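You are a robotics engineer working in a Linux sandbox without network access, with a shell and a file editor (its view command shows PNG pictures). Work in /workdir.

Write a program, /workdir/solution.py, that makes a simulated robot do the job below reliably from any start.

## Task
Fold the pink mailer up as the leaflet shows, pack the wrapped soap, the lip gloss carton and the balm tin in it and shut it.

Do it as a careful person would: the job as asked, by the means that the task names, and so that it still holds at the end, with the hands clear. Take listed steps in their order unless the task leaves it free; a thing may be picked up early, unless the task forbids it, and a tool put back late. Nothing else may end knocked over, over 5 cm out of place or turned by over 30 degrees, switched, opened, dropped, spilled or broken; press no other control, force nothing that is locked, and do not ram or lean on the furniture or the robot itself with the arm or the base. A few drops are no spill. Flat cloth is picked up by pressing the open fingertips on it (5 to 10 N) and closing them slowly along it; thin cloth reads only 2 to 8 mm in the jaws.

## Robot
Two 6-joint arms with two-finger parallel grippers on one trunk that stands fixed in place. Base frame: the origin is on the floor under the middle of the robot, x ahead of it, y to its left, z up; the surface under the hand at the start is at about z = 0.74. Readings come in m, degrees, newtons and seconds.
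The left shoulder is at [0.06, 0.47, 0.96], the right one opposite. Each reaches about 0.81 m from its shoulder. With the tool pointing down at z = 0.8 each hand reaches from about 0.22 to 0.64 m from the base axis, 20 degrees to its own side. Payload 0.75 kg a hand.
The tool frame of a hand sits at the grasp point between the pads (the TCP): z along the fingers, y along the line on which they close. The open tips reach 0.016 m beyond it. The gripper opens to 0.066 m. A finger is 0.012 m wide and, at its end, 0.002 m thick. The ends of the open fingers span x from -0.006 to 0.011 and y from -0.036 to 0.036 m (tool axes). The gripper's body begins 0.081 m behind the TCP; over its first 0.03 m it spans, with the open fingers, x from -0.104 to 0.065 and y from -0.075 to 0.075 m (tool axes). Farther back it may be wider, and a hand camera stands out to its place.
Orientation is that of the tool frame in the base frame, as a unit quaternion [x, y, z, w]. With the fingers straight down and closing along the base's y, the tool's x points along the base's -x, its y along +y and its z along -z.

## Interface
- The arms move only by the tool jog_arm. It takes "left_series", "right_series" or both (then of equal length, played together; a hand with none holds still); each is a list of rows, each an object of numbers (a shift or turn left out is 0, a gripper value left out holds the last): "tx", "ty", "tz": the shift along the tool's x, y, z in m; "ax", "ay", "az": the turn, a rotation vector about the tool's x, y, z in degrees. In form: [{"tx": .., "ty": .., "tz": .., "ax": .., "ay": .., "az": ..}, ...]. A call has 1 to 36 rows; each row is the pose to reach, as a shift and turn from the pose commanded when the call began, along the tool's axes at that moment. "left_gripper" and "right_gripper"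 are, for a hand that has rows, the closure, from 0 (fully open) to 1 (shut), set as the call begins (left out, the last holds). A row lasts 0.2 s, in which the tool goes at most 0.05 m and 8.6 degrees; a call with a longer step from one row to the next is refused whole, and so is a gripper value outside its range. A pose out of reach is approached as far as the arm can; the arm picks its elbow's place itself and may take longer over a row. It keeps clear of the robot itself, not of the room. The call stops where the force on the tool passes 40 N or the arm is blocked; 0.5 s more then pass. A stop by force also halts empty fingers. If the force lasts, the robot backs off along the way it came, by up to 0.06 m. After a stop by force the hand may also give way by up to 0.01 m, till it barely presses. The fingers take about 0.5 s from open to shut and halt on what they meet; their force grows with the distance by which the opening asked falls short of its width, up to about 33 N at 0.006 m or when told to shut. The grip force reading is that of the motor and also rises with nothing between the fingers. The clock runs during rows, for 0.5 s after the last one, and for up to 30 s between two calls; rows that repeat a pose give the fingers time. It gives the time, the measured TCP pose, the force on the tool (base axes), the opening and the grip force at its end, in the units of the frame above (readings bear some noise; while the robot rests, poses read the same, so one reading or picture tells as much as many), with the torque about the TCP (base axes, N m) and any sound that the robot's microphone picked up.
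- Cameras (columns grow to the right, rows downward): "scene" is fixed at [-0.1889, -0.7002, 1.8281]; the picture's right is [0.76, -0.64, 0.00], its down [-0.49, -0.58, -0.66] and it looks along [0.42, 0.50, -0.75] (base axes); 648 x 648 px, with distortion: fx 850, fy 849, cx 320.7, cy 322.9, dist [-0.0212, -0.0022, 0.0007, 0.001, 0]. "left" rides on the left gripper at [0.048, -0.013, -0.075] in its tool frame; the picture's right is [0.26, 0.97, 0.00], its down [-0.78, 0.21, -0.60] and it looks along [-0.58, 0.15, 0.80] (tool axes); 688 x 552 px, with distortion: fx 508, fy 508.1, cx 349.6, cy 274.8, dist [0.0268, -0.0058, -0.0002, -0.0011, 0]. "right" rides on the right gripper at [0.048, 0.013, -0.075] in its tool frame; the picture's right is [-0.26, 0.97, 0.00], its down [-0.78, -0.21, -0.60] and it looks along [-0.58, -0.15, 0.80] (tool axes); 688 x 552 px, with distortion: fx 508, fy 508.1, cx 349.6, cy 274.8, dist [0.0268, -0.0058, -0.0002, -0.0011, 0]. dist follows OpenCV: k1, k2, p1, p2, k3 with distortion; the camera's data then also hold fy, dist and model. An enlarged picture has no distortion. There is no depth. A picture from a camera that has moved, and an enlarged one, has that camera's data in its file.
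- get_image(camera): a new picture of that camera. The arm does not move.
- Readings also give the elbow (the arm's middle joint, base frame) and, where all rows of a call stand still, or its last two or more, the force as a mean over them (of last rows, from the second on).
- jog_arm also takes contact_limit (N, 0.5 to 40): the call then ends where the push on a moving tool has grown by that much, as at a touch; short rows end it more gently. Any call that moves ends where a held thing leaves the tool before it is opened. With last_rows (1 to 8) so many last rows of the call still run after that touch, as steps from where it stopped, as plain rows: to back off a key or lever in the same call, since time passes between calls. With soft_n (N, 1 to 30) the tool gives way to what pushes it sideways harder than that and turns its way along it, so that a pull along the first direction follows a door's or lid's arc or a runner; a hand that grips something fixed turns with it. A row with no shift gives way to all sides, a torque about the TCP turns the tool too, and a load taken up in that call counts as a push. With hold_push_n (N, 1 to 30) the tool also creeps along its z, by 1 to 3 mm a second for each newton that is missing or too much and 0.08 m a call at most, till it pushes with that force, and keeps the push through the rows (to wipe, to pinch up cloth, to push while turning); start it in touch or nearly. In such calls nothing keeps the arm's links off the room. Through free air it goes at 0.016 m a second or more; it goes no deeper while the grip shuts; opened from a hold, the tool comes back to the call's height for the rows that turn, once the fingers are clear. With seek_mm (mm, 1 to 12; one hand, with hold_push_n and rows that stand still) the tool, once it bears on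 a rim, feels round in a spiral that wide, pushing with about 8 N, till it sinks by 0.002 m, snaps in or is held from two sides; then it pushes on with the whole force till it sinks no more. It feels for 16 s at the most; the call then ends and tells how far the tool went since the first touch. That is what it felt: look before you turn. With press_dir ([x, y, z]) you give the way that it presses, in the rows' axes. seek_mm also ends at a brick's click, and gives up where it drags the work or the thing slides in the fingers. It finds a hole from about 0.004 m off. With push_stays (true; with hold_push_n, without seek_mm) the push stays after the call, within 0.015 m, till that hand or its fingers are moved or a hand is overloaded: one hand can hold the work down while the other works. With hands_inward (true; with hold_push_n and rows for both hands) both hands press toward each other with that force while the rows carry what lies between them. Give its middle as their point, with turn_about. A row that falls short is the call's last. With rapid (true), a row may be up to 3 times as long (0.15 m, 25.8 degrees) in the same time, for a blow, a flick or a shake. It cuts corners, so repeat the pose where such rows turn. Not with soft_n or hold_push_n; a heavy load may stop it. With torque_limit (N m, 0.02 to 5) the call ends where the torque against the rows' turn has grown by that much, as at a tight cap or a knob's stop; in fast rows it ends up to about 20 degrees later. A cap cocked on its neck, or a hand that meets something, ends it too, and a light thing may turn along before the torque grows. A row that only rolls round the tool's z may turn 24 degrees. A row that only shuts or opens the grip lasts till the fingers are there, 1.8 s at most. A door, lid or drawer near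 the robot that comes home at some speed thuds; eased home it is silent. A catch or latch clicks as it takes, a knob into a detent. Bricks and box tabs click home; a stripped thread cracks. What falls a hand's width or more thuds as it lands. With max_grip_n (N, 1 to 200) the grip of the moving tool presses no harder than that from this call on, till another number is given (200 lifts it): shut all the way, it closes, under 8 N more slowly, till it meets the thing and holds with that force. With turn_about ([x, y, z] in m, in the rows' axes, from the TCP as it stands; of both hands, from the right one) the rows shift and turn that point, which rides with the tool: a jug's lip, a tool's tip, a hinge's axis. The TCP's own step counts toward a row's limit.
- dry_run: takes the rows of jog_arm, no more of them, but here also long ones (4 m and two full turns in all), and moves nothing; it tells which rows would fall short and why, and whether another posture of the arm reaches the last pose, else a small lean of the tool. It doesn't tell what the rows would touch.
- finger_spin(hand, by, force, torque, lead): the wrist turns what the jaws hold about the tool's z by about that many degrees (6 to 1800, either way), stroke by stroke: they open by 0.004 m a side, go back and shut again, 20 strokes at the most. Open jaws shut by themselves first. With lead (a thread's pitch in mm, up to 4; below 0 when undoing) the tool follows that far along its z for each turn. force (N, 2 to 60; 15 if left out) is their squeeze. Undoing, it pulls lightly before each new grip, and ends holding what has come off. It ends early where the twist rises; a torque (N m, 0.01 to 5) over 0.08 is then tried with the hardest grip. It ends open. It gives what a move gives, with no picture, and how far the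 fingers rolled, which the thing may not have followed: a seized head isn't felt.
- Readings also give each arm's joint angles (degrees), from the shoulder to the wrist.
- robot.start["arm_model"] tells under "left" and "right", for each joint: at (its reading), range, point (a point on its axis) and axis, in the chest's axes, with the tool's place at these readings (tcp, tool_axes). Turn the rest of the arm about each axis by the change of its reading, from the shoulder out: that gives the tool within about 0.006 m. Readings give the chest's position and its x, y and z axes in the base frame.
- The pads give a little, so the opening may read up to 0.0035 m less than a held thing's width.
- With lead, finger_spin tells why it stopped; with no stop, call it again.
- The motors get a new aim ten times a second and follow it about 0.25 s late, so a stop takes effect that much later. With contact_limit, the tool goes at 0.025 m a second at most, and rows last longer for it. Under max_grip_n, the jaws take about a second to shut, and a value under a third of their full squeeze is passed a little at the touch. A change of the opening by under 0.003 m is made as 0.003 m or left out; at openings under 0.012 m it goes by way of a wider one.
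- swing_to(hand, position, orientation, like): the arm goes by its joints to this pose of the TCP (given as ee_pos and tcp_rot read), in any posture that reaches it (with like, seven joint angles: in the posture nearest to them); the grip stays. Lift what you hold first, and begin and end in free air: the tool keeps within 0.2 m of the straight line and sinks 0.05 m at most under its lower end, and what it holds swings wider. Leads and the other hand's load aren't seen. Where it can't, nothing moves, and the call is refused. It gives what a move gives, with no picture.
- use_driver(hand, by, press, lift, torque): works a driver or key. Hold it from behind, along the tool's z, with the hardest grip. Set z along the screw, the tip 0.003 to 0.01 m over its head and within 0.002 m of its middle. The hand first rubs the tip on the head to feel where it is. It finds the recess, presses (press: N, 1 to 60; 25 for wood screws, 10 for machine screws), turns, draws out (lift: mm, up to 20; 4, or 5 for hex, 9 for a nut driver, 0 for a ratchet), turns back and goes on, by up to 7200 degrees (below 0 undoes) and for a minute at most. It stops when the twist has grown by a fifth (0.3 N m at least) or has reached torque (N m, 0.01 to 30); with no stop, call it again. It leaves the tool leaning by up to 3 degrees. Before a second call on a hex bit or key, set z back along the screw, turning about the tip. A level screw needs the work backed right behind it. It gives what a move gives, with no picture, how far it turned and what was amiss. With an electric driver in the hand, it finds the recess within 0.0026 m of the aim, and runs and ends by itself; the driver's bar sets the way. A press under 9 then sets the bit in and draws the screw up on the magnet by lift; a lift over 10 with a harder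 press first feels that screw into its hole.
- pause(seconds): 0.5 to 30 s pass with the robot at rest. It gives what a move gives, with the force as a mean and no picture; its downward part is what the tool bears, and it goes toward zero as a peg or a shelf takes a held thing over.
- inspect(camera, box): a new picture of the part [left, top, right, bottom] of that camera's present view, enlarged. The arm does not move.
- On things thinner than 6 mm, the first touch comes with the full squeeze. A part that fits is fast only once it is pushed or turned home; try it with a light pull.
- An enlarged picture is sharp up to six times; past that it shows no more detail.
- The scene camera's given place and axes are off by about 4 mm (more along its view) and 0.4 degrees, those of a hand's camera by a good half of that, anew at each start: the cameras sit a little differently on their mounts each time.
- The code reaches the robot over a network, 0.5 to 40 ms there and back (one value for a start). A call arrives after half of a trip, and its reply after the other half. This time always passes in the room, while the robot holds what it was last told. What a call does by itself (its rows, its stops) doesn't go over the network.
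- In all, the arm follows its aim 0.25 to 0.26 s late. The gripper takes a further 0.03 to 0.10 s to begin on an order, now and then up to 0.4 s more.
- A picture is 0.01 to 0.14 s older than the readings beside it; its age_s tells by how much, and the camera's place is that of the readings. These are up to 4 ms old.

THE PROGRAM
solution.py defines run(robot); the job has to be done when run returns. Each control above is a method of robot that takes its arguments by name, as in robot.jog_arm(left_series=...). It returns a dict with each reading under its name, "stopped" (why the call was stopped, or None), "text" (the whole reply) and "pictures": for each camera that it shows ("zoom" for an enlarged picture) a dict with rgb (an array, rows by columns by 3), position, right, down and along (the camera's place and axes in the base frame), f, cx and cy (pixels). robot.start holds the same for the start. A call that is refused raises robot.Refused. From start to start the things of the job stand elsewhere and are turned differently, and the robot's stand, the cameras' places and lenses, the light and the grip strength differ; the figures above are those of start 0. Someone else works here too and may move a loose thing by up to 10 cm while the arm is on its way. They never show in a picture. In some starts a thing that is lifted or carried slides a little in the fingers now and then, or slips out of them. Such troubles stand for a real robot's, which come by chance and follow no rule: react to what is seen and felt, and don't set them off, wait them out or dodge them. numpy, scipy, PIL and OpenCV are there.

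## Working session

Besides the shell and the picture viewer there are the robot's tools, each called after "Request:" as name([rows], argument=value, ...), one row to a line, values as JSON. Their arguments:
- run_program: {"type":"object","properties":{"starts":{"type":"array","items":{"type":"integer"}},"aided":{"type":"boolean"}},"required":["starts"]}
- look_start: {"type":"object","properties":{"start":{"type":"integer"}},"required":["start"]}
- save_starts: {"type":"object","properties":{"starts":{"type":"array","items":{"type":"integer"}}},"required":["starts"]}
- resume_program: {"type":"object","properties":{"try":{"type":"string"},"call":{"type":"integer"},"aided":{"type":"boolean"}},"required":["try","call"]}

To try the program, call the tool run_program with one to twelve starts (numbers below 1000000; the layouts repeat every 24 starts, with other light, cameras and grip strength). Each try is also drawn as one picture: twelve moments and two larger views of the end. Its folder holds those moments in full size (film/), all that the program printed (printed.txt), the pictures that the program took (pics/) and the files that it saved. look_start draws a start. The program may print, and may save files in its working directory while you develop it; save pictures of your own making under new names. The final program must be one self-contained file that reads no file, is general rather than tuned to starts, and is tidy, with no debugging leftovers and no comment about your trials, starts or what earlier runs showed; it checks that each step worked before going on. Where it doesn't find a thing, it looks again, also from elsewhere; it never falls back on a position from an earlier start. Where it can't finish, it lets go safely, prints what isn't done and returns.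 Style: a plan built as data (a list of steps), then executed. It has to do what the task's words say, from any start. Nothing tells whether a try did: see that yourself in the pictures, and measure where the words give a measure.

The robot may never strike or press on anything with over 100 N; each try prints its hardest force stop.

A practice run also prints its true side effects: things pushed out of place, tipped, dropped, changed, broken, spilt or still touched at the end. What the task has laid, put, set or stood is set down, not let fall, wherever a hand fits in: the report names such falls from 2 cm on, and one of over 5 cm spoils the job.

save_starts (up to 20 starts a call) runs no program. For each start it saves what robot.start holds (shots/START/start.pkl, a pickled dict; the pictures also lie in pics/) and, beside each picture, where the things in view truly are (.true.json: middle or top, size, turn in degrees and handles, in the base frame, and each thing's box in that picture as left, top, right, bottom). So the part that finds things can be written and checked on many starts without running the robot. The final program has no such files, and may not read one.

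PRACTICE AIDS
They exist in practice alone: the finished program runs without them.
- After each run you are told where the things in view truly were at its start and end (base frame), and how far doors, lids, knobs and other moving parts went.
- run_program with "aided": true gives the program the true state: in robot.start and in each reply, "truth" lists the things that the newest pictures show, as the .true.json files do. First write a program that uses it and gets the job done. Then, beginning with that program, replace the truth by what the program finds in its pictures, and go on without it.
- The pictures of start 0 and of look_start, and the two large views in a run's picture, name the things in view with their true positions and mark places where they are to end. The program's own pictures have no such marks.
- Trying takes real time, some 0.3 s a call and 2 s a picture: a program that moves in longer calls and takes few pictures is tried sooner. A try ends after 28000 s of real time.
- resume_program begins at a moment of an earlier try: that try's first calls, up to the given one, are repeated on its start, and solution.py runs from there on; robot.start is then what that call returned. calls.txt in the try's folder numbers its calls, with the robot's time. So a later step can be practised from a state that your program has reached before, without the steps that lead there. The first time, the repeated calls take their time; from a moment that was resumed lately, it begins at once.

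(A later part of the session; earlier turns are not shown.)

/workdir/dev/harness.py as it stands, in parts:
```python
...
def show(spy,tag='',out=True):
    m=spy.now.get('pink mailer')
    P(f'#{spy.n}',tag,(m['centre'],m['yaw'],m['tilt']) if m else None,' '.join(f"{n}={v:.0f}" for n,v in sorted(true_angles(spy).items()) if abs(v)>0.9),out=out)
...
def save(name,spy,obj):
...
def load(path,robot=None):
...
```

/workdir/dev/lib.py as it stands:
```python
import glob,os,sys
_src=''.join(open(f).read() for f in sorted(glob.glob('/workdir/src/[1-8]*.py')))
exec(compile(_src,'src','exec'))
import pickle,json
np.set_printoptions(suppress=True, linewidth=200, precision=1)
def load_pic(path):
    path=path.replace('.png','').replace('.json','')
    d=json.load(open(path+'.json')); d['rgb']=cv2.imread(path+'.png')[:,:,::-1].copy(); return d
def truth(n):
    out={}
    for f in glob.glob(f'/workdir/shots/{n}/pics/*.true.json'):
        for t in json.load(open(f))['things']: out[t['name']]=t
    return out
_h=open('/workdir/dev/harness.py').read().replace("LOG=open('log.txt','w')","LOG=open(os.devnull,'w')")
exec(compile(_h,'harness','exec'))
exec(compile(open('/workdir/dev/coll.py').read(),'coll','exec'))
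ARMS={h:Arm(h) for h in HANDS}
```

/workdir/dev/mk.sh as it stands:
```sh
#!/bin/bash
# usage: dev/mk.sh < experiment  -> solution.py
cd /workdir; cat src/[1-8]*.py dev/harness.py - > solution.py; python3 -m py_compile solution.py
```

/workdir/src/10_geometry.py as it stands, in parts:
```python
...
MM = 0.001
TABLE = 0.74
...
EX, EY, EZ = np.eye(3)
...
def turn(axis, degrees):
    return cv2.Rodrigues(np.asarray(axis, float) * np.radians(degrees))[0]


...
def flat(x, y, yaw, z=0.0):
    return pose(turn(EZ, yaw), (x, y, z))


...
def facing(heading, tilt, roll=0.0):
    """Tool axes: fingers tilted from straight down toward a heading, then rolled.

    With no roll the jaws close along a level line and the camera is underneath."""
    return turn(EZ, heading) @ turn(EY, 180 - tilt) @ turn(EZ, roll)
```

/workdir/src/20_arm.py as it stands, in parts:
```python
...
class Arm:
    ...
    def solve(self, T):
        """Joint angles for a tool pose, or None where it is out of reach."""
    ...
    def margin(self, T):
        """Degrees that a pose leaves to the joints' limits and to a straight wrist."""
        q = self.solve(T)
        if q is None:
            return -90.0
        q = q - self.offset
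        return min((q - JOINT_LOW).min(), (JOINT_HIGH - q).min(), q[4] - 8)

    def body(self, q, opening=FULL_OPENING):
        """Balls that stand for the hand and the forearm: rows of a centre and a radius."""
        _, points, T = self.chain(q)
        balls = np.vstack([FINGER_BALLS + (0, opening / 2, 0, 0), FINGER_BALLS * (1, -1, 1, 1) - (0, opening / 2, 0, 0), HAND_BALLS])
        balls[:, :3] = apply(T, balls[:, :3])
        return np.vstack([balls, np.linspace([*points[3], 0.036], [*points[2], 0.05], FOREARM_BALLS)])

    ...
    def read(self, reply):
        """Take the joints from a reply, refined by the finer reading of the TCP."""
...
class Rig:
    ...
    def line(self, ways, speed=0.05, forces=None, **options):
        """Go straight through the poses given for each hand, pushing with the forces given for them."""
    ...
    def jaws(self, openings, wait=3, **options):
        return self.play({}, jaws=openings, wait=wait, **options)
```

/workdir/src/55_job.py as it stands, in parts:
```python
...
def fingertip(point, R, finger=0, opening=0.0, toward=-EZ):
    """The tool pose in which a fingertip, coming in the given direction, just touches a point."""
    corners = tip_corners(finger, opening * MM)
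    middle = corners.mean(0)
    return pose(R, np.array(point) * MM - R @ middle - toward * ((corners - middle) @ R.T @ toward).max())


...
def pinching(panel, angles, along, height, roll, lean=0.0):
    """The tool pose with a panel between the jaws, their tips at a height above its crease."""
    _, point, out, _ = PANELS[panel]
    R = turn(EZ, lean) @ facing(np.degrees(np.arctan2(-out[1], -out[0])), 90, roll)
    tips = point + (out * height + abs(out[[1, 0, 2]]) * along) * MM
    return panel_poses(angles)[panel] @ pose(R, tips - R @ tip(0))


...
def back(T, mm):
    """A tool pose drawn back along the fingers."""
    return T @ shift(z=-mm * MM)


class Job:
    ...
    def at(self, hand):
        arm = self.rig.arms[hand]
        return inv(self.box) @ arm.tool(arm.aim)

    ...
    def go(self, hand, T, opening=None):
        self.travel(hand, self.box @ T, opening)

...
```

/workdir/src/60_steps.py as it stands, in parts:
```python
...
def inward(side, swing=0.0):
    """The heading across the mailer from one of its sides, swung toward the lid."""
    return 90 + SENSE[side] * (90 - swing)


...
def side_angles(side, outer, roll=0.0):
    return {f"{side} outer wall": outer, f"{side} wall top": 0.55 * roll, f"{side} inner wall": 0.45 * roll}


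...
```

```bash
cd /workdir; cat src/30_camera.py src/40_blank.py src/47_ways.py src/50_survey.py; grep CK runs/056_start0/log.txt | tail; ls runs | tail -12
```

```text
# ---------------------------------------------------------------- cameras

def camera_pose(picture):
    R = np.column_stack([picture["right"], picture["down"], picture["along"]])
    return pose(Rotation.from_matrix(R).as_matrix(), picture["position"])


def pixels(picture, points):
    """Where points, given in the camera's axes, lie in the picture."""
    depth = np.maximum(points[..., 2], 1e-3)
    x, y = points[..., 0] / depth, points[..., 1] / depth
    if picture.get("dist") is not None:
        k1, k2, p1, p2, _ = picture["dist"]
        r2 = np.minimum(x * x + y * y, 2)
        gain = 1 + k1 * r2 + k2 * r2 * r2
        x, y = (x * gain + 2 * p1 * x * y + p2 * (r2 + 2 * x * x),
                y * gain + p1 * (r2 + 2 * y * y) + 2 * p2 * x * y)
    return np.stack([picture["cx"] + picture["f"] * x, picture["cy"] + picture.get("fy", picture["f"]) * y], -1)


def sample(image, at):
    at = np.clip(at, -1e4, 1e4).astype(np.float32)
    return cv2.remap(image, at[..., 0], at[..., 1], cv2.INTER_LINEAR, borderMode=cv2.BORDER_REPLICATE)


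def in_view(picture, at, border=3):
    height, width = picture["rgb"].shape[:2]
    return (at[..., 0] > border) & (at[..., 0] < width - 1 - border) & \
        (at[..., 1] > border) & (at[..., 1] < height - 1 - border)


def edge_normals(picture, T, points, along, inside):
    """Picture places of edge points and the normals there that lead away from the inside points."""
    at = pixels(picture, apply(T, points))
    tangent = pixels(picture, apply(T, points + 1e-4 * along)) - at
    normal = tangent[:, ::-1] * (1, -1) / (np.linalg.norm(tangent, axis=1, keepdims=True) + 1e-12)
    return at, normal * np.sign(((at - pixels(picture, apply(T, inside))) * normal).sum(1, keepdims=True))


def finger_outline():
    """Points, directions and inner points of the open fingers' ends as the hand's camera sees them."""
    points, along = [], []
    for side in (-1, 1):
        for share, back in zip(np.linspace(0.15, 0.85, 8), np.linspace(2, 16, 8)):
            points += [(8.05 - 9.67 * share, side * 33, 15.9),
                       (-1.62 - 0.352 * back, side * (33 + 0.095 * back), 15.9 - back),
                       (8.05 + 0.209 * back, side * (35.9 + 0.408 * back), 15.9 - back)]
            along += [(1, 0, 0), (-0.352, side * 0.095, -1), (0.209, side * 0.408, -1)]
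    points = np.array(points) * MM
    return points, np.array(along, float), np.sign(points) * (0, 0.034, 0) + (0.002, 0, 0.006)


def fit_mount(pictures, camera):
    """The camera's pose in the tool frame, from where the open fingers show in its pictures."""
    points, along, inside = finger_outline()
    greys = [cv2.GaussianBlur(p["rgb"].astype(np.float32).mean(2), (0, 0), 0.8) for p in pictures]
    x = np.zeros(6)
    for span in (40, 25, 12, 6, 3):
        at, normal = edge_normals(pictures[0], inv(camera @ twist(x)), points, along, inside)
        steps = np.arange(-span, span + 0.01, 0.25)
        rise = 0
        for grey in greys:
            profile = sample(grey, at[:, None] + steps[:, None] * normal[:, None])
            rise += ndimage.gaussian_filter1d(profile, 3, order=1) / (ndimage.minimum_filter1d(profile, 25) + 40)
        seen = at + steps[rise.argmax(1), None] * normal

        def misses(x):
            across = ((pixels(pictures[0], apply(inv(camera @ twist(x)), points)) - seen) * normal).sum(1)
            return np.r_[soften(across / max(span / 6, 0.5)), x[:3] / 0.0025, x[3:] / 0.004]
        x = least_squares(misses, x, x_scale=0.003).x
    return camera @ twist(x)


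def pink_map(picture):
    """A picture that is positive on the pink card, and the brightness as a share of the card's."""
    if "pink" not in picture:
        smooth = cv2.GaussianBlur(picture["rgb"].astype(np.float32), (0, 0), 0.8) + 8
        red, green, blue = np.moveaxis(smooth, 2, 0)
        hue, light = np.log(blue / green) + 0.9 * np.log(red / green), smooth.max(2)
        lit = light > 0.35 * np.percentile(light, 80)
        wood = min(np.percentile(hue[lit], 15), -0.12)
        rosy = lit & (hue > max(wood + 0.3, 0.05))
        card = np.median(hue[rosy]) if rosy.sum() > 500 else 0.27
        light /= np.median(light[rosy]) if rosy.sum() > 500 else 200
        picture["hue"] = ((hue - wood) / (card - wood)).astype(np.float32)
        picture["light"] = light
        picture["pink"] = np.minimum(picture["hue"] - 0.6, light - 0.55).astype(np.float32)
    return picture["pink"], picture["light"]


# ---------------------------------------------------------------- the flat blank
# The mailer's frame lies on the table under the middle of its floor: x (u) runs to the
# right along the front wall, y (v) toward the lid.

CARD = 3 * MM
HALF_OUTLINE = np.array([
    (0, -111), (6, -113), (9.5, -117), (11, -122), (90.6, -122), (90.6, -120.4), (120, -118.4), (145, -104.8),
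    (145, -66.4), (141.4, -62.4), (141.4, -60.5), (156.4, -60.5), (156.4, -56.4), (224.4, -53.2), (224.4, -42),
    (227.5, -40), (227.5, -22), (224.4, -20), (224.4, 20), (227.5, 22), (227.5, 40), (224.4, 42), (224.4, 53.2),
    (156.4, 56.4), (156.4, 60.5), (141.4, 60.5), (141.4, 62.4), (145, 66.4), (145, 104.4), (120, 118.2),
    (90.6, 120.2), (90.6, 122.6), (82, 122.6), (82, 125), (91, 126.6), (100, 131), (108.4, 137), (116.4, 144.6),
    (124.4, 154.4), (130.4, 162.6), (136, 173), (136, 211.6), (82, 230), (82, 237.2), (77.4, 237.2), (77.4, 273),
    (75.4, 281.6), (70.4, 288.8), (63.6, 293), (57, 294), (0, 294)]) * MM
OUTLINE = np.vstack([HALF_OUTLINE[:-1], (HALF_OUTLINE * (-1, 1))[:0:-1]])
SLOTS = [(np.array([(-2.3, -12.3), (-2.3, 12.3), (2.3, 12.3), (2.3, -12.3)]) + (u, v)) * MM
         for u in (-86.9, 86.9) for v in (-31, 31)]


def along_polygon(polygon, step, shortest=4 * MM):
    """Points spread over a polygon's sides, and the sides' directions."""
    points, along = [], []
    for a, b in zip(polygon, np.roll(polygon, -1, 0)):
        length = np.linalg.norm(b - a)
        if length >= shortest:
            count = max(1, int(length / step))
            points += [a + (b - a) * (k + 0.5) / count for k in range(count)]
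            along += [(b - a) / length] * count
    return np.array(points), np.array(along)


def blank_edges():
    parts = [along_polygon(OUTLINE, 4 * MM)] + [along_polygon(slot, 8 * MM) for slot in SLOTS]
    points, along = (np.vstack(rows) for rows in zip(*parts))
    points, along = np.insert(points, 2, CARD, 1), np.insert(along, 2, 0, 1)
    return points, along, points + np.cross(EZ, along) * MM


def match_blank(picture, T, span):
    """Find the blank's edges near where they would be with the blank at T in the camera's axes."""
    pink, light = pink_map(picture)
    points, along, inside = blank_edges()
    at, normal = edge_normals(picture, T, points, along, inside)
    steps = np.arange(-span, span + 0.01, 0.5 if span < 12 else 1)
    profile = sample(pink, at[:, None] + steps[:, None] * normal[:, None])
    leaves = (profile[:, :-1] > 0) & (profile[:, 1:] <= 0)
    where = steps[:-1] + (steps[1] - steps[0]) * profile[:, :-1] / np.where(leaves, -np.diff(profile), 1)
    if span > 8:
        leaves &= sample(light, at[:, None] + (where + 14)[..., None] * normal[:, None]) > 0.3
    nearest = np.arange(len(at)), np.where(leaves, abs(where), 1e9).argmin(1)
    found = leaves[nearest] & in_view(picture, at) & (apply(T, points)[:, 2] > 0.03)
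    return points[found], (at + where[nearest][:, None] * normal)[found], normal[found]


def blank_misses(picture, T, match):
    points, seen, normal = match
    return ((pixels(picture, apply(T, points)) - seen) * normal).sum(1)


def fit_blank(picture, guess, slack=(0.02, 0.1), spans=(70, 50, 35, 20, 10, 5, 3)):
    """The blank's pose in the camera's axes, and the edges that agree with it."""
    x = np.zeros(6)
    for span in spans:
        match = match_blank(picture, twist(x) @ guess, span)
        x = least_squares(lambda x: np.r_[soften(blank_misses(picture, twist(x) @ guess, match) / max(span / 6, 0.6)),
                                          x[:3] / slack[0], x[3:] / slack[1]],
                          x, max_nfev=15, x_scale=[0.01] * 3 + [0.05] * 3).x
    T = twist(x) @ guess
    good = abs(blank_misses(picture, T, match)) < 1.2
    return T, tuple(part[good] for part in match)


def table_view(picture, image, step=0.004, z=TABLE):
    """An image of a fixed camera, seen from straight above: rows along x, columns along y."""
    x, y = np.meshgrid(np.arange(0, 0.9, step), np.arange(-0.65, 0.7, step), indexing="ij")
    at = pixels(picture, apply(inv(camera_pose(picture)), np.stack([x, y, np.full_like(x, z)], -1)))
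    return sample(image, at), in_view(picture, at, 0), (0, -0.65)


def find_blank(picture):
    """The flat blank's pose on the table in the scene picture, and the share of it that shows."""
    step = 0.004
    pink, light = pink_map(picture)
    score = np.where(pink > 0, 1.0, np.where((picture["hue"] < 0.35) & (light > 0.4), -1.0, 0)).astype(np.float32)
    view, shown, corner = table_view(picture, score, step)
    view = cv2.copyMakeBorder(view * shown, 85, 85, 85, 85, cv2.BORDER_CONSTANT)
    best = (-1e9,)
    for yaw in range(-180, 180, 3):
        shape = np.zeros((171, 171), np.float32)
        corners = (OUTLINE @ turn(EZ, yaw)[:2, :2].T / step + 85)[:, ::-1]
        cv2.fillPoly(shape, [np.round(corners * 16).astype(np.int32)], 1, shift=4)
        fit = cv2.matchTemplate(view, 2 * shape - cv2.dilate(shape, np.ones((9, 9))), cv2.TM_CCORR) / shape.sum()
        row, column = np.unravel_index(fit.argmax(), fit.shape)
        best = max(best, (fit.max(), corner[0] + row * step, corner[1] + column * step, yaw))
    x, seeing = np.array(best[1:]), inv(camera_pose(picture))
    for span in (10, 6, 4, 3):
        match = match_blank(picture, seeing @ flat(*x, TABLE), span)
        if len(match[0]) < 30:
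            return flat(*x, TABLE), 0.0
        x = least_squares(lambda x: soften(blank_misses(picture, seeing @ flat(*x, TABLE), match)),
                          x, x_scale=(0.01, 0.01, 3)).x
    return flat(*x, TABLE), (abs(blank_misses(picture, seeing @ flat(*x, TABLE), match)) < 1.5).sum() / len(blank_edges()[0])


def calibrate(arms, views, guess):
    """Joint offsets of both arms and the blank's pose, from hand pictures of the flat blank.

    A view is an arm, its joint readings, and the blank's pose in that camera with its edges."""
    start = np.r_[guess[:2, 3], yaw_of(guess), TABLE]

    def misses(x, floor):
        out = [(x[:4] - start) / (0.012, 0.012, 1.5, 0.002), (x[4:].reshape(2, 6) / (2, 1.5, 1.5, 4, 4, 4)).ravel()]
        for arm, readings, seen, match in views:
            offset = x[4:10] if arm.name == "left" else x[10:]
            error = inv(seen) @ inv(arm.tool(readings + offset) @ arm.camera) @ flat(*x[:4])
            points = match[0]
            middle = points.mean(0)
            out.append(soften(np.r_[(apply(error, middle) - middle) / 0.0012, rotvec(error) / 0.004] / floor) * floor)
        return np.concatenate(out)
    x = np.r_[start, arms["left"].offset, arms["right"].offset]
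    for floor in (20, 4, 2):
        x = least_squares(misses, x, args=(floor,), x_scale=np.r_[0.01, 0.01, 1, 0.01, np.ones(12)]).x
    spread = np.sqrt(np.mean(misses(x, 2)[16:] ** 2))
    return flat(*x[:4]), {"left": x[4:10], "right": x[10:]}, spread




# ---------------------------------------------------------------- ways through free air

STAND_X, STAND_Z, BOARD_Y, BOARD_Z, CLEARANCE = 0.18, 0.83, -0.02, 0.765, 0.025
PANEL_SIDES = {name: ConvexHull(panel[3]).equations for name, panel in PANELS.items()}


def parked(name):
    return pose(facing(0, 0), (0.32, 0.47 if name == "left" else -0.42, 1.0))


def free_bounds(blank):
    """How far ahead and aside the room counts as free; the leaflet stands behind the blank."""
    return max(0.585, blank[0, 3] + 0.275), max(0.65, blank[1, 3] + 0.53)


def room_gap(arm, balls, bounds):
    """The gap between an arm's balls and the robot's stand, its shoulder and the bounds of the room."""
    x, y, z, radius = np.moveaxis(balls, -1, 0)
    shoulder = np.hypot(x - arm.shoulder[0], y - arm.shoulder[1]) - 0.085
    shoulder[..., 1 - FOREARM_BALLS:] = 1
    gaps = np.maximum(x - STAND_X, z - STAND_Z), shoulder, bounds[0] + 0.25 * (z - TABLE) - x, bounds[1] - abs(y)
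    return (np.min(gaps, 0) - radius).min(-1)


def work_gap(balls, panels, others):
    """The gap between balls and the table, the board, the mailer's panels and other balls."""
    centres, radius = balls[..., :3], balls[..., 3]
    gaps = [centres[..., 2] - TABLE, np.maximum(centres[..., 1] - BOARD_Y, centres[..., 2] - BOARD_Z),
            (np.linalg.norm(centres[..., None, :] - others[:, :3], axis=-1) - others[:, 3]).min(-1)]
    for name, T in panels.items():
        points, sides = apply(inv(T), centres), PANEL_SIDES[name]
        beside = np.maximum((points[..., :2] @ sides[:, :2].T + sides[:, 2]).max(-1), 0)
        gaps.append(np.hypot(beside, points[..., 2] - CARD / 2) - CARD / 2)
    return (np.min(gaps, 0) - radius).min(-1)


def find_way(arm, goal, gap, middle):
    """Poses that lead a hand to a goal by even turns of its joints, as clear as the way's ends allow.

    The gap is a function of rows of joint angles; detours lead up and away from the given middle."""
    ends, stops = [arm.tool(arm.aim), goal], [parked(arm.name)]
    for T in ends:
        away = unit((T[:3, 3] - middle) * (1, 1, 0) + 1e-6)
        upright = facing(np.degrees(np.arctan2(*(T[:3, 3] - arm.shoulder)[1::-1])), 0)
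        upright = upright @ turn(EZ, yaw_of(upright.T @ T[:3, :3]))
        for draw, out in ((0, 0), (0.04, 0), (0.08, 0), (0.03, 0.05)):
            for rise, share in ((0, 0), (0.05, 0), (0.11, 0), (0.11, 0.5), (0.19, 0), (0.19, 0.7)):
                place = T[:3, 3] - draw * T[:3, 2] + out * away + rise * EZ
                stops.append(pose(blend(T, pose(upright), share)[:3, :3], place))
    stops = ends + [T for T in stops if arm.margin(T) > 6 and arm.solve(T)[2] < 150]
    joints = np.array([arm.aim] + [arm.solve(T) for T in stops[1:]])
    lengths = np.linalg.norm((joints[:, None] - joints) * (7, 7, 6, 2.5, 3.5, 1.5), axis=2) * MM
    costs, tested, at_ends = lengths + 0.03, np.zeros(lengths.shape, bool), gap(joints[:2])
    for _ in range(300):
        before, way = dijkstra(costs, indices=0, return_predecessors=True)[1], [1]
        while way[0]:
            way.insert(0, before[way[0]])
        legs = [leg for leg in zip(way, way[1:]) if not tested[leg]]
        if not legs:
            break
        for i, j in legs:
            rows = np.linspace(joints[i], joints[j], int(lengths[i, j] / 0.02) + 3)
            places = np.array([arm.tool(q)[:3, 3] for q in rows])
            allowed = [at + 0.2 * np.linalg.norm(places - T[:3, 3], axis=1) for at, T in zip(at_ends, ends)]
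            lack = np.maximum(np.minimum(CLEARANCE, np.min(allowed, 0)) - gap(rows), 0).max()
            costs[i, j] += 15 * lack + 2500 * lack ** 2
            tested[i, j] = True
    return [stops[k] for k in way[1:]]
# ---------------------------------------------------------------- getting to know the place

def survey_poses(arm, blank, count=6):
    """Poses of varied joint angles from which a hand's camera sees the flat blank, in the order of a short tour."""
    def roomy(T):
        if arm.margin(T) < 8 or arm.solve(T)[2] > 142:
            return False
        balls = arm.body(arm.solve(T)) - (0, 0, 0.03, 0)
        return room_gap(arm, balls, free_bounds(blank)) > 0.03 and (balls[:, 2] - balls[:, 3]).min() > TABLE + 0.04

    def distance(q, others):
        return min(np.linalg.norm((q - other) * (1.5, 1.5, 1.5, 1, 1.5, 0.5)) for other in others)
    options, chance = [], np.random.default_rng(0)
    for _ in range(3000):
        u, v, swing, tilt, roll, away = chance.uniform((-0.09, -0.04, -50, 0, -100, 0.21), (0.09, 0.13, 50, 55, 100, 0.42))
        target = apply(blank, (u, v, 0))
        R = facing(np.degrees(np.arctan2(*(target - arm.shoulder)[1::-1])) + swing, tilt, roll)
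        sight = R @ arm.camera[:3, 2]
        T = pose(R, target - away * sight - R @ arm.camera[:3, 3])
        if sight[2] < -0.6 and roomy(T) and abs(arm.solve(T)[3]) < 75:
            options.append((arm.solve(T), away))
    tour, chosen = [arm.solve(parked(arm.name))], [np.mean([q for q, _ in options], 0)] if options else []
    for _ in range(min(count, len(options))):
        chosen.append(max(options, key=lambda option: distance(option[0], chosen) / option[1] ** 1.5)[0])
    chosen = chosen[1:]
    while chosen:
        tour.append(chosen.pop(int(np.argmin([distance(q, tour[-1:]) for q in chosen]))))
    return [arm.tool(q) for q in tour[1:]]


def survey(rig):
    """Find the flat blank and calibrate both arms and their cameras on it."""
    rig.anchor()
    rig.glide({name: parked(name) for name in HANDS})
    scene = rig.picture("scene")
    blank, share = find_blank(scene)
    if share < 0.2:
        raise Trouble("the flat mailer was not found")
    views = []
    for name, arm in rig.arms.items():
        pictures, error = [], np.eye(4)
        for T in survey_poses(arm, blank):
            rig.glide({name: T})
            picture = rig.picture(name)
            seen, match = fit_blank(picture, inv(arm.tool() @ arm.camera) @ blank)
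            pictures.append(picture)
            if len(match[0]) > 60:
                views.append((arm, arm.joints - arm.offset, seen, match))
        arm.camera = fit_mount(pictures, arm.camera)
        rig.glide({name: parked(name)})
    blank, offsets, spread = calibrate(rig.arms, views, blank)
    for name, arm in rig.arms.items():
        change = offsets[name] - arm.offset
        arm.offset, arm.aim, arm.joints = offsets[name], arm.aim + change, arm.joints + change
    return blank, scene, views, spread


CK a 220
CK b 231
048_start9
049_start9
050_start9
051_start0
051_start12
052_start0
052_start12
053_start0
053_start12
054_start0
055_start0
056_start0
```

```bash
cd /workdir; grep -v hardest runs/056_start0/log.txt | cut -c1-260; echo; tail -60 solution.py; ls runs/056_start0 runs/056_start0/pics | head -40
```

```text
CK a 220
#224 46 ([0.371, 0.112, 0.741], -87.0, 0) bw=82 fw=83 lfe=91 llwi=-5 rbe=89 rfe=89 riw=59 rlwi=1 row=88 rwto=74
#225 36 ([0.371, 0.112, 0.741], -87.0, 0) bw=82 fw=83 lfe=91 llwi=-5 rbe=89 rfe=89 riw=72 rlwi=1 row=88 rwto=77
#226 26 ([0.371, 0.112, 0.741], -86.0, 0) bw=82 fw=83 lfe=91 llwi=-5 rbe=89 rfe=89 riw=83 rlwi=1 row=89 rwto=77
STOP 227 stopped in row 2 (right hand): the held thing left the tool; the commanded pose is now the
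#230 17 ([0.372, 0.113, 0.741], -87.0, 0) bw=83 fw=83 lfe=91 llwi=-5 rbe=89 rfe=89 riw=94 rlwi=1 row=89 rwto=76
#231 9 ([0.372, 0.114, 0.742], -87.0, 0) bw=83 fw=83 lfe=91 llwi=-5 rbe=90 rfe=90 riw=110 rlwi=1 row=90 rwto=70
CK b 231
#232 b ([0.372, 0.114, 0.742], -87.0, 0) bw=83 fw=83 lfe=91 llwi=-5 rbe=90 rfe=90 riw=110 rlwi=1 row=90 rwto=70
#233 open ([0.371, 0.103, 0.741], -86.0, 0) bw=83 fw=83 lfe=91 llwi=-5 rbe=89 rfe=89 riw=92 rlwi=1 row=88 rwto=65
#236 up ([0.37, 0.102, 0.75], -87.0, 8) bw=83 fw=83 lfe=91 rbe=89 rfe=89 riw=91 rlwi=1 row=88 rwto=65

    return t['centre'][0],t['centre'][1],t['yaw']+90*0
def items_in_box(job):
    spy=job.rig.robot; spy.get_image(camera='scene'); B=true_box(spy)
    for k,n in ITEM_NAMES.items():
        t=spy.now.get(n)
        if t: P(k,(apply(inv(B),t['centre'])*1000).round(),round(wrap(t['yaw']-yaw_of(B))),t['tilt'])
if not hasattr(Job,'find'): Job.find=true_find
def roll_part(job, side, station):
    sense, holder, clicks = SENSE[side], OTHER[side], job.rig.clicks
    def grip(angle):
        return pinching("front wall", {"front wall": angle}, -sense * 35, 30, -90 * sense, -22 * sense)
    def axes(tilt, lean):
        return turn(EX, lean) @ facing(inward(side), tilt, 90 * sense)
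    def contact(outer, roll=0.0, opening=0.0):
        R = axes(*between(outer + roll, [(15, 46, 0), (45, 55, 0), (90, 36, 0), (135, 22, 10), (180, 12, 22)]))
        return pushing(f"{side} inner wall", side_angles(side, outer, roll), (sense * 207, -8), R, int(np.sign(-sense * R[0, 1])), opening)
    def astride(opening, height):
        return fingertip((sense * (96.5 - opening / 2), -5, height), axes(0, 22))
    first = job.angles["front wall"]
    job.go(holder, back(grip(first), 55), opening=40)
    job.line(holder, grip(first))
    job.jaws(holder, 0)
    edge = 95 if job.angles[f"{holder} outer wall"] > 45 else 227
    rise = np.degrees(np.arcsin(62 / (227 + edge)))
    def tipped(share):
        return shift(-sense * edge * MM) @ pose(turn(EY, -sense * rise * share)) @ shift(sense * edge * MM) @ grip(first)
    under = contact(14)[0]
    job.go(side, up(15) @ shift(sense * 0.055) @ under, opening=0)
    job.line(holder, tipped(0.5), tipped(1))
    job.line(side, under)
    job.move({holder: [tipped(0.3), tipped(0), grip(91)], side: [under, contact(16)[0], contact(16)[0]]}, forces={holder: [0 * EZ, -8 * EZ, -18 * EZ]})
    job.push_through(side, [contact(angle) for angle in np.linspace(20, 90, 8)], 2.5)
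    if station is not None:
        held = {hand: job.at(hand) for hand in HANDS}
        job.line(holder, held[holder], forces=-10 * EZ)
        station = job.place(station)
        way = [inv(job.box) @ blend(job.box, station, s) for s in (0.25, 0.5, 0.75, 1)]
        job.move({hand: [T @ held[hand] for T in way] for hand in HANDS})
        job.box = station
        job.line(holder, held[holder], forces=-18 * EZ)
    for opening in (22, 44, 66):
        job.line(side, contact(90, opening / 4, opening)[0], opening=opening)
    job.push_through(side, [contact(90, roll, 66) for roll in (30, 45, 60, 75, 90, 100)], 6)
    job.line(side, contact(90, 115, 56)[0], opening=56)
    return grip,axes,contact,astride
def run(robot):
    spy,job=load('053_start0/ck_10.pkl',robot)
    side,holder,sense='right','left',1
    grip,axes,contact,astride=roll_part(job,side,ROLL_STATION)
    save('a',spy,job)
    job.line(holder, grip(91), forces=np.zeros(3))
    job.jaws(holder, 30)
    job.line(holder, back(grip(90), 60), shift(-sense * 0.08, 0, 0.04) @ back(grip(90), 60), speed=0.12)
    for opening, height in ((46, 36), (36, 26), (26, 20), (17, 16), (9, 16)):
        job.line(side, astride(opening, height), opening=opening * (opening > 11), forces=-3 * EZ, wait=1); show(spy,opening)
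    save('b',spy,job); zoom_on(job,0.15); show(spy,'b')
    job.line(side, astride(11, 16), opening=30, forces=np.zeros(3), wait=1); show(spy,'open')
    for f in (15,25,32):
        pass
    job.line(side, astride(11, 30)); spy.get_image(camera='right'); spy.get_image(camera='left');show(spy,'up')
runs/056_start0:
calls.txt
ck_a.pkl
ck_b.pkl
film
film.png
log.txt
pics
printed.txt
solution.py

runs/056_start0/pics:
247_zoom.json
247_zoom.png
276_zoom.json
276_zoom.png
279_right.json
279_right.png
280_left.json
280_left.png
```

```bash
cd /workdir; grep -v 'hardest' runs/053_start0/log.txt | cut -c1-230
```

```text
cal 12 0.4 [ 0.9 -0.7 -0.5]
CK 0 34
#34 goal [364.2 230. ] -60 18 17 l:m[ 1 -3  0] op66 r:m[ 0  0 -0] op66 box(-1,-0,-0,z0,t0) 
#45 pinch l:m[-1 -2 -0] op61 r:m[ 2 -1 -0] op66 box(-0,-0,-0,z1,t0) 
#46 bent l:m[-3 -1 -1] op52 r:m[ 2 -1 -0] op66 box(1,0,-0,z1,t0) lbe=38
#53 gripped l:m[2 0 4] op2 r:m[ 2 -2  1] op66 box(9,-0,-0,z1,t0) 
#54 there l:m[2 1 4] op2 r:m[-0 -3  1] op66 box(8,-2,-1,z1,t0) 
#58 0 fetch_blank done l:m[-0 -1  0] op30 r:m[-0 -3  1] op66 box(9,-1,0,z1,t0) lbe=19
CK 1 59
#70 pinch l:m[-0 -1 -0] op62 r:m[ 0 -3  2] op66 box(-1,-1,1,z1,t0) 
#71 bent l:m[-2 -0 -1] op54 r:m[ 0 -3  2] op66 box(-1,-1,1,z1,t0) llwi=41
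#77 1 lift_flap done l:m[0 1 1] op66 r:m[ 0 -3  2] op66 box(3,1,-0,z1,t0) llwi=16
CK 2 78
#82 gripped l:m[1 0 3] op2 r:m[ 0 -3  2] op66 box(2,-3,-1,z1,t0) llwi=37
#83 there l:m[2 3 2] op2 r:m[-1 -3  2] op66 box(5,1,-1,z1,t0) 
#88 105 l:m[-2  0 -2] op2 r:m[-1  2 -0] op0 box(6,-1,0,z1,t0) bw=102 l=5 llwi=14
#93 laid l:m[-0 -1  1] op2 r:m[-1  1 -1] op0 box(8,14,1,z39,t40) bw=42 l=2 llwi=39
#97 2 rock_blank done l:m[ 1 -1  0] op30 r:m[-1  0 -1] op0 box(8,16,0,z41,t43) llwi=17
CK 3 98
#108 3 raise_front_wall done l:m[-0  1  1] op40 r:m[-2 -1  1] op0 box(8,-1,0,z1,t0) fw=82 lfe=-1
CK 4 109
#116 140 l:m[ 1 -9  6] op0 r:m[-2  2 -1] op0 box(-0,-0,1,z0,t0) bw=141 l=2 lbe=-7 rbe=-7 rfe=-1
#122 4 raise_back_wall done l:m[-1  0  0] op0 r:m[ 0  0 -1] op0 box(-0,-5,1,z1,t0) bw=83 lbe=-2
CK 5 123
#132 5 turn_mailer done l:m[0 0 1] op40 r:m[-1  2  0] op0 box(0,5,0,z0,t0) 
CK 6 133
#140 143 l:m[-1 -0  2] op0 r:m[ 2 -0 -0] op0 box(0,0,0,z1,t0) bw=74 rbe=143
#146 143 l:m[1 0 1] op0 r:m[ 1  0 -0] op0 box(-1,1,0,z1,t0) fw=75 rbe=84 rfe=139
#153 6 fold_ears done l:m[ 0  2 -0] op0 r:m[ 0 -0 -0] op0 box(-3,2,0,z1,t0) rfe=85
CK 7 154
#163 7 turn_mailer done l:m[ 0 -0  1] op40 r:m[ 1 -3 -1] op0 box(-2,-2,1,z0,t0) 
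CK 8 164
#172 143 l:m[ 0 -1 -0] op0 r:m[-3  0 -1] op0 box(-2,1,0,z0,t0) lbe=141
#178 143 l:m[ 1 -2  1] op0 r:m[-3  0 -1] op0 box(-2,1,-1,z1,t0) fw=72 lbe=85 lfe=150
#186 8 fold_ears done l:m[1 0 1] op0 r:m[ 0  1 -1] op0 box(1,-1,0,z1,t0) lfe=91
CK 9 187
#195 pushed l:m[-2 -0 -1] op2 r:m[-2 -1 -0] op0 box(-2,-4,2,z1,t0) l=8 llwi=-27
#203 9 straighten_lid done l:m[-0  0  2] op40 r:m[ 1 -0 -0] op0 box(0,-6,2,z1,t0) bw=82 l=1 llwi=-5
CK 10 204
#212 90 l:m[-2 -1 -0] op2 r:m[-1 -4  2] op0 box(-1,-2,2,z1,t0) fw=92 rbe=88 rfe=89 riw=7 row=84 rwto=8
#219 100 l:m[-4  2 -0] op2 r:m[ 2 -3 -5] op66 box(-3,2,1,z0,t0) rbe=90 riw=53 row=90 rwto=57
#232 14 l:m[-2 -2  1] op30 r:m[ 0 -3  5] op8 box(1,1,1,z0,t0) fw=83 riw=111 rwto=69
#236 20 l:m[-2 -2  1] op30 r:m[ 3 -4 -8] op8 box(4,3,1,z0,t0) 
STOP 237 stopped in row 2 (right hand): the force on the tool passed its limit at 40 N (the reading
#242 26 l:m[-0  0  0] op30 r:m[ 6 -4 -9] op8 box(7,4,1,z0,t0) 
#248 10 roll_side done l:m[-0  1  1] op30 r:m[ 0  1 -1] op24 box(454,-73,6,z197,t36) riw=104 rwto=62
CK 11 249
#257 90 l:m[ 1 -2 -1] op0 r:m[ 12  -6 -25] op0 box(426,-152,-3,z48,t53) bw=76 llwi=-2
#261 100 l:m[-4 -2 -5] op66 r:m[ 11  -6 -25] op0 box(426,-152,-3,z48,t53) 
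#274 14 l:m[-4 -4 -8] op0 r:m[ 2 -1  0] op30 box(426,-152,-3,z48,t53) rbe=84 rfe=85
#278 20 l:m[ -5  -7 -12] op0 r:m[ 2 -1  1] op30 box(426,-152,-3,z48,t53) 
#282 26 l:m[ -7  -8 -13] op0 r:m[ 2 -1  2] op30 box(426,-152,-3,z48,t53) 
#288 11 roll_side done l:m[ 0 -0  0] op26 r:m[ 1  1 -0] op30 box(426,-152,-3,z48,t53) riw=66 row=51 rwto=41
CK 12 289
#305 12 fold_wing done l:m[-0 -1  0] op0 r:m[ 1  1 -1] op30 box(426,-152,-3,z48,t53) 
CK 13 306
#322 13 fold_wing done l:m[-0 -1  0] op30 r:m[-0  0 -1] op0 box(426,-152,-3,z48,t53) 
CK 14 323
#332 14 turn_mailer done l:m[ 1 -1  0] op40 r:m[-1 -2 -0] op0 box(87,-428,-64,z48,t53) 
CK 15 333
STOP 336 stopped in row 5 (right hand): the force on the tool passed its limit at 43 N (the reading
#347 15 pack done l:m[-0  0  1] op40 r:m[ 1  0 -0] op54 box(84,-427,-64,z47,t53) 
CK 16 348
STOP 351 stopped in row 5 (right hand): the force on the tool passed its limit at 45 N (the reading
#362 16 pack done l:m[0 0 0] op40 r:m[ 1 -0 -0] op29 box(81,-421,-59,z48,t53) 
CK 17 363
STOP 371 stopped in row 5 (right hand): the force on the tool passed its limit at 51 N (the reading
#382 17 pack done l:m[-0  0  0] op40 r:m[ 0  1 -1] op55 box(81,-392,-58,z45,t48) bw=68
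CK 18 383
#394 18 crease_tuck done l:m[ 0 -1  0] op30 r:m[-2 -2 -0] op55 box(81,-392,-58,z45,t48) 
CK 19 395
#405 in l:m[-2 -0 -4] op33 r:m[-2 -2  0] op55 box(81,-392,-58,z45,t48) 
#415 19 shut_lid done l:m[0 1 1] op66 r:m[-2 -2  1] op55 box(81,-392,-58,z45,t48) 
CK 20 416
soap [136. 123.  15.] -98 0
```

```bash
cd /workdir; cat > /tmp/t.py <<'E'
exec(open('/workdir/dev/lib.py').read())
side,holder,sense='right','left',1
B=flat(0.37,0.11,-88,TABLE)
def axes(tilt, lean): return turn(EX, lean) @ facing(inward(side), tilt, 90 * sense)
def astride(opening, height): return fingertip((sense * (96.5 - opening / 2), -5, height), axes(0, 22))
for side,holder,sense in (('right','left',1),('left','right',-1)):
  for u in (35,55,70):
    for lean in (22,35,45):
      for roll in (-90,90):
        G=pinching("front wall", {"front wall": 91}, -sense * u, 30, roll * sense, -lean * sense)
        a,b=ARMS[holder],ARMS[side]
        if a.solve(B@G) is None: continue
        g=[]
        for op,h in ((46,36),(9,16),(11,32)):
            A=a.body(a.solve(B@G),0.003); C=b.body(b.solve(B@astride(op,h)),op*MM)
            g.append((np.linalg.norm(A[:,None,:3]-C[:,:3],axis=2)-A[:,3,None]-C[:,3]).min()*1000)
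        print(side,u,lean,roll,round(a.margin(B@G)),np.round(g))
E
python3 /tmp/t.py
dev/mk.sh < <(cat /tmp/roll.py; cat <<'E'
def run(robot):
    spy,job=load('056_start0/ck_b.pkl',robot)
    side,holder,sense='right','left',1
    def axes(tilt, lean): return turn(EX, lean) @ facing(inward(side), tilt, 90 * sense)
    def astride(opening, height): return fingertip((sense * (96.5 - opening / 2), -5, height), axes(0, 22))
    def wing(wall): return pinching("left lid wing", {**job.angles, "back wall": wall, "left lid wing": -3}, 190, 28, -90, -25)
    def front(angle): return pinching("front wall", {"front wall": angle}, -sense * 65, 30, -90 * sense, -35 * sense)
    job.angles.update(side_angles(side,90,180),**{'front wall':83})
    job.jaws(side,0,max_grip_n=10); show(spy,'light')
    job.go(holder, back(wing(83),45), opening=60); job.line(holder, wing(83)); job.jaws(holder,0); show(spy,'wing')
    job.line(holder, wing(93),speed=0.03); show(spy,'93')
    job.line(holder, wing(91),speed=0.03); job.jaws(holder,40); show(spy,'open'); job.line(holder, back(job.at(holder),45),speed=0.12); show(spy,'off')
    job.go(holder, back(front(83),50), opening=40); job.line(holder, front(83)); job.jaws(holder,0); job.line(holder, front(92),speed=0.03); show(spy,'front')
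    save('c',spy,job)
    job.line(side, astride(11, 10), forces=-10 * EZ, speed=0.02); show(spy,'drag')
    job.line(side, astride(11, 16), opening=20, forces=np.zeros(3), wait=1); show(spy,'open')
    job.line(side, astride(11, 32))
    job.jaws(side, 0, max_grip_n=14, wait=6); show(spy,'shut')
    job.line(side, astride(11, 14), forces=-14 * EZ, speed=0.02); show(spy,'drag')
E
)
```

```text
right 35 22 -90 18 [ 2. 26. 20.]
right 35 22 90 18 [ 3. 22. 13.]
right 35 35 -90 19 [25. 47. 43.]
right 35 35 90 18 [23. 50. 38.]
right 35 45 -90 28 [43. 64. 60.]
right 35 45 90 16 [41. 67. 58.]
right 55 22 -90 17 [21. 44. 39.]
right 55 22 90 18 [11. 38. 25.]
right 55 35 -90 20 [45. 67. 63.]
right 55 35 90 20 [37. 64. 54.]
right 55 45 -90 29 [63. 83. 80.]
right 55 45 90 14 [58. 84. 75.]
right 70 22 -90 17 [36. 58. 54.]
right 70 22 90 17 [21. 47. 36.]
right 70 35 -90 21 [60. 81. 78.]
right 70 35 90 20 [49. 76. 66.]
right 70 45 -90 30 [78. 98. 95.]
right 70 45 90 12 [71. 97. 89.]
left 35 22 -90 19 [ 2. 26. 20.]
left 35 22 90 18 [ 3. 22. 13.]
left 35 35 -90 21 [25. 47. 43.]
left 35 35 90 22 [23. 50. 38.]
left 35 45 -90 18 [43. 64. 60.]
left 35 45 90 18 [41. 67. 58.]
left 55 22 -90 22 [21. 44. 39.]
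left 55 22 90 21 [11. 38. 25.]
left 55 35 -90 20 [45. 67. 63.]
left 55 35 90 21 [37. 64. 54.]
left 55 45 -90 18 [63. 83. 80.]
left 55 45 90 18 [58. 84. 75.]
left 70 22 -90 24 [36. 58. 54.]
left 70 22 90 24 [21. 47. 36.]
left 70 35 -90 19 [60. 81. 78.]
left 70 35 90 20 [49. 76. 66.]
left 70 45 -90 19 [78. 98. 95.]
left 70 45 90 19 [71. 97. 89.]
```

Request:
resume_program(try="056_start0", call=231, aided=true)

```text
start 0: the program ran to its end; ended at 591 s after 18 calls; force stops 0; side effects: gift front is still touched; gift left front ear is still touched; gift right side is still touched; gift right inner is still touched; picture: runs/057_start0/film.png
truly, at the start (base frame, m): pink mailer middle [0.354, 0.098, 0.741], turned -117.0 degrees; wrapped soap middle [0.373, -0.42, 0.755], turned -180.0 degrees; pink mailer inside top [0.357, 0.096, 0.743], turned -117.0 degrees; lip gloss carton middle [0.372, -0.335, 0.755], turned -180.0 degrees; project board middle [0.372, -0.335, 0.743], turned -180.0 degrees; pink mailer right outer wall middle [0.298, -0.014, 0.741], turned to -0.0 degrees (shut 90.0, open 0.0); pink mailer right wall top middle [0.282, -0.045, 0.741], turned to 0.0 degrees (shut 90.0, open 0.0); pink mailer right front ear middle [0.222, 0.034, 0.741], turned to -0.0 degrees (shut 90.0, open 0.0); pink mailer right inner wall middle [0.267, -0.076, 0.741], turned to 0.0 degrees (shut 90.0, open 0.0); pink mailer right back ear middle [0.381, -0.046, 0.741], turned to 0.0 degrees (shut 90.0, open 0.0); pink mailer front wall middle [0.273, 0.138, 0.741], turned to 0.0 degrees (shut 90.0, open 0.0); pink mailer back wall middle [0.435, 0.057, 0.741], turned to -0.0 degrees (shut 90.0, open 0.0); pink mailer right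 lid wing middle [0.468, -0.077, 0.741], turned to 0.0 degrees (shut 90.0, open 0.0); pink mailer lid middle [0.514, 0.017, 0.741], turned to -0.0 degrees (shut 90.0, open 0.0); pink mailer left outer wall middle [0.41, 0.209, 0.741], turned to -0.0 degrees (shut 90.0, open 0.0); pink mailer left front ear middle [0.326, 0.241, 0.741], turned to -0.0 degrees (shut 90.0, open 0.0)
truly, at the end (base frame, m): pink mailer middle [0.369, 0.107, 0.742], turned -88.0 degrees; wrapped soap middle [0.373, -0.42, 0.755], turned -180.0 degrees; lip gloss carton middle [0.372, -0.335, 0.755], turned -180.0 degrees; balm tin middle [0.372, -0.255, 0.754], turned -180.0 degrees; pink mailer right inner wall middle [0.371, 0.02, 0.776], turned to 113.3 degrees (shut 90.0, open 0.0); pink mailer right outer wall middle [0.372, 0.014, 0.773], turned to 90.2 degrees (shut 90.0, open 0.0); pink mailer left front ear middle [0.313, 0.169, 0.772], turned to 172.0 degrees (shut 90.0, open 0.0); pink mailer right front ear middle [0.34, 0.016, 0.771], turned to 89.7 degrees (shut 90.0, open 0.0); pink mailer right wall top middle [0.372, 0.017, 0.806], turned to 66.6 degrees (shut 90.0, open 0.0); pink mailer front wall middle [0.311, 0.105, 0.773], turned to 91.4 degrees (shut 90.0, open 0.0); pink mailer left outer wall middle [0.366, 0.232, 0.742], turned to 0.8 degrees (shut 90.0, open 0.0); pink mailer left back ear middle [0.402, 0.2, 0.774], turned to 84.8 degrees (shut 90.0, open 0.0); pink mailer left wall top middle [0.365, 0.267, 0.743], turned to 0.9 degrees (shut 90.0, open 0.0); pink mailer back wall middle [0.43, 0.109, 0.773], turned to 85.6 degrees (shut 90.0, open 0.0); pink mailer right lid wing middle [0.439, 0.003, 0.862], turned to 1.2 degrees (shut 90.0, open 0.0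); pink mailer left inner wall middle [0.364, 0.301, 0.745], turned to 0.9 degrees (shut 90.0, open 0.0)
truly, parts that move: pink mailer right outer wall turns from 90 (shut) to 0 (open) degrees: -0 at the start, -0.1 to 90.3 on the way, 90.2 at the end; pink mailer right wall top turns from 90 (shut) to 0 (open) degrees: 0 at the start, 0 to 77.2 on the way, 66.6 at the end; pink mailer right front ear turns from 90 (shut) to 0 (open) degrees: -0 at the start, -0 to 89.8 on the way, 89.7 at the end; pink mailer right inner wall turns from 90 (shut) to 0 (open) degrees: 0 at the start, 0 to 113.6 on the way, 113.3 at the end; pink mailer right back ear turns from 90 (shut) to 0 (open) degrees: 0 at the start, 0 to 89.9 on the way, 89.8 at the end; pink mailer front wall turns from 90 (shut) to 0 (open) degrees: 0 at the start, 0 to 92 on the way, 91.4 at the end; pink mailer back wall turns from 90 (shut) to 0 (open) degrees: -0 at the start, -0 to 90 on the way, 85.6 at the end; pink mailer right lid wing turns from 90 (shut) to 0 (open) degrees: 0 at the start, 0 to 1.2 on the way, 1.2 at the end
#232 light ([0.372, 0.113, 0.742], -87.0, 0) bw=83 fw=83 lfe=91 llwi=-5 rbe=90 rfe=90 riw=110 rlwi=1 row=90 rwto=70
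#236 wing ([0.373, 0.111, 0.742], -87.0, 0) bw=83 fw=83 l=2 lbe=85 llwi=-3 rbe=90 rfe=90 riw=110 rlwi=1 row=90 rwto=70
#237 93 ([0.371, 0.111, 0.742], -86.0, 0) bw=90 fw=83 l=4 lbe=85 llwi=-4 rbe=90 rfe=90 riw=110 rlwi=1 row=90 rwto=70
#239 open ([0.372, 0.111, 0.742], -87.0, 0) bw=90 fw=83 l=1 lbe=85 llwi=-4 rbe=90 rfe=90 riw=110 rlwi=1 row=90 rwto=70
#240 off ([0.373, 0.11, 0.742], -87.0, 0) bw=90 fw=83 l=1 lbe=85 llwi=-4 rbe=90 rfe=90 riw=110 rlwi=1 row=90 rwto=70
#244 front ([0.372, 0.109, 0.743], -86.0, 0) fw=91 lbe=85 lfe=172 rbe=90 rfe=90 riw=111 rlwi=1 row=90 rwto=69
#245 drag ([0.372, 0.11, 0.742], -86.0, 0) bw=90 fw=91 lbe=85 lfe=172 rbe=90 rfe=90 riw=109 row=90 rwto=71
#246 open ([0.367, 0.106, 0.742], -89.0, 0) bw=88 fw=91 lbe=85 lfe=172 rbe=90 rfe=90 riw=104 row=89 rwto=65
#248 shut ([0.369, 0.105, 0.745], -88.0, 2) fw=91 lbe=85 lfe=172 low=2 rbe=90 rfe=90 riw=114 rlwi=1 row=90 rwto=66
#249 drag ([0.369, 0.107, 0.742], -88.0, 0) bw=86 fw=91 lbe=85 lfe=172 rbe=90 rfe=90 riw=113 row=90 rwto=67
```

```bash
cd /workdir; cat dev/coll.py | head -60; python3 - <<'E'
import json
t=json.load(open('/workdir/shots/0/pics/000_scene.true.json'))
for x in t['things']:
    if 'inner' in x['name'] or 'wall top' in x['name'] or x['name']=='pink mailer': print(x)
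E
```

```text
from scipy.optimize import nnls
from scipy.spatial import ConvexHull
def boxpts(x,y,z): return np.array([(a,b,c) for a in x for b in y for c in z],float)*MM
def hand_parts(opening):
    h=opening/2/MM; P={}
    for s in(-1,1):
        P[f'f{s}']=np.vstack([boxpts((-1.6,8.05),(s*h,s*(h+2.5)),(15.9,)),boxpts((-25,24),(s*(h+5.8),s*(h+27.5)),(-45,))])
        P[f'c{s}']=boxpts((-27,27),(s*(h+3),s*(h+28)),(-45,-75))
    P['rail']=boxpts((-20,22),(-77,77),(-70,-92))
    P['motor']=boxpts((-30,30),(-35,35),(-92,-200))
    P['cam']=boxpts((20,65),(-30,30),(-68,-105))
    P['stalk']=np.vstack([boxpts((-30,),(-20,20),(-100,-140)),boxpts((-70,),(-20,20),(-110,-140))])
    P['block']=np.vstack([boxpts((-62,),(-22,22),(-100,-135)),boxpts((-105,),(-22,22),(-83,-120))])
    return P
def dist(A,B):
    ca,cb=A.mean(0),B.mean(0)
    D=(A[:,None]-B[None]).reshape(-1,3)*1000
    w=3000; M=np.vstack([D.T,np.full(len(D),w)])
    x,_=nnls(M,np.array([0,0,0,w],float),maxiter=500)
    return np.linalg.norm(D.T@x/x.sum())
def hand_at(T,opening): return {k:apply(T,v) for k,v in hand_parts(opening).items()}
def panels_at(B,angles):
    out={}
    for n,T in panel_poses(angles).items():
        o=PANELS[n][3]; o=o[ConvexHull(o).vertices]
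        out[n]=apply(B@T,np.vstack([np.insert(o,2,0,1),np.insert(o,2,CARD,1)]))
    return out
def gaps(A,B,limit=30):
    out=[]
    for a,p in A.items():
        for b,q in B.items():
            if max((p.min(0)-q.max(0)).max(),(q.min(0)-p.max(0)).max())*1000>limit: continue
            d=dist(p,q)
            if d<limit: out.append((round(d,1),a,b))
    return sorted(out)
def draw(groups,eye,target,size=420,scale=1100,img=None):
    z=unit(np.array(target)-eye); x=unit(np.cross(z,EZ if abs(z[2])<0.999 else EY)); y=np.cross(z,x); R=np.array([x,y,z])
    im=np.full((size,size,3),235,np.uint8); zb=np.full((size,size),1e9,np.float32); gx,gy=np.meshgrid(np.arange(size),np.arange(size))
    for parts,col in groups:
        for p in parts.values():
            c=(p-target)@R.T; H=ConvexHull(c,qhull_options='QJ')
            for s,e in zip(H.simplices,H.equations):
                if e[2]>-1e-3: continue
                m=np.zeros((size,size),np.uint8); cv2.fillConvexPoly(m,np.round((c[s,:2]*scale+size/2)*16).astype(np.int32),1,shift=4); m=m>0
                d=-(e[3]+e[0]*(gx[m]-size/2)/scale+e[1]*(gy[m]-size/2)/scale)/e[2]; d=np.clip(d,c[s,2].min(),c[s,2].max())
                k=d<zb[m]; ii=(gy[m][k],gx[m][k]); zb[ii]=d[k]; im[ii]=np.array(col)*(0.45+0.55*abs(e[:3]@unit((0.3,0.5,0.8))))
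    return im
def views(groups,target,eyes=((0,0,1),(0,-1,0.001),(-0.6,-0.8,0.7)),**k):
    return np.hstack([draw(groups,np.array(target)+e,np.array(target),**k) for e in eyes])
PINK,BLUE,GREEN=(255,150,170),(90,130,255),(90,200,110)
import functools,itertools
@functools.lru_cache(None)
def hand_cloud(opening,step=0.006):
    pts=[];names=[]
    for n,p in hand_parts(opening).items():
        H=ConvexHull(p,qhull_options='QJ'); q=[]
        for s in H.simplices:
            a,b,c=p[s]; k=int(max(np.linalg.norm(a-b),np.linalg.norm(a-c),np.linalg.norm(b-c))/step)+1
            q+=[a+(b-a)*i/k+(c-a)*j/k for i in range(k+1) for j in range(k+1-i)]
        q=np.array(q); _,i=np.unique(np.round(q/(step*(0.6 if n[0]=='f' else 1.2))),axis=0,return_index=True); q=np.vstack([q[i],p])
{'name': 'pink mailer', 'centre': [0.354, 0.098, 0.741], 'size': [0.186, 0.118, 0.003], 'yaw': -117.0, 'tilt': 0, 'foot_top_z': [0.74, 0.743], 'box': [218, 277, 308, 370]}
{'name': 'pink mailer right wall top', 'centre': [0.282, -0.045, 0.741], 'moves': 'turns', 'axis': [-0.89, 0.45, 0.0], 'pivot': [0.284, -0.042, 0.741], 'now': 0.0, 'shut_open': [90.0, 0.0], 'box': [245, 387, 315, 403]}
{'name': 'pink mailer right inner wall', 'centre': [0.267, -0.076, 0.741], 'handles': [[0.256, -0.097, 0.741]], 'moves': 'turns', 'axis': [-0.89, 0.45, 0.0], 'pivot': [0.281, -0.048, 0.741], 'now': 0.0, 'shut_open': [90.0, 0.0], 'box': [245, 389, 322, 435]}
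```

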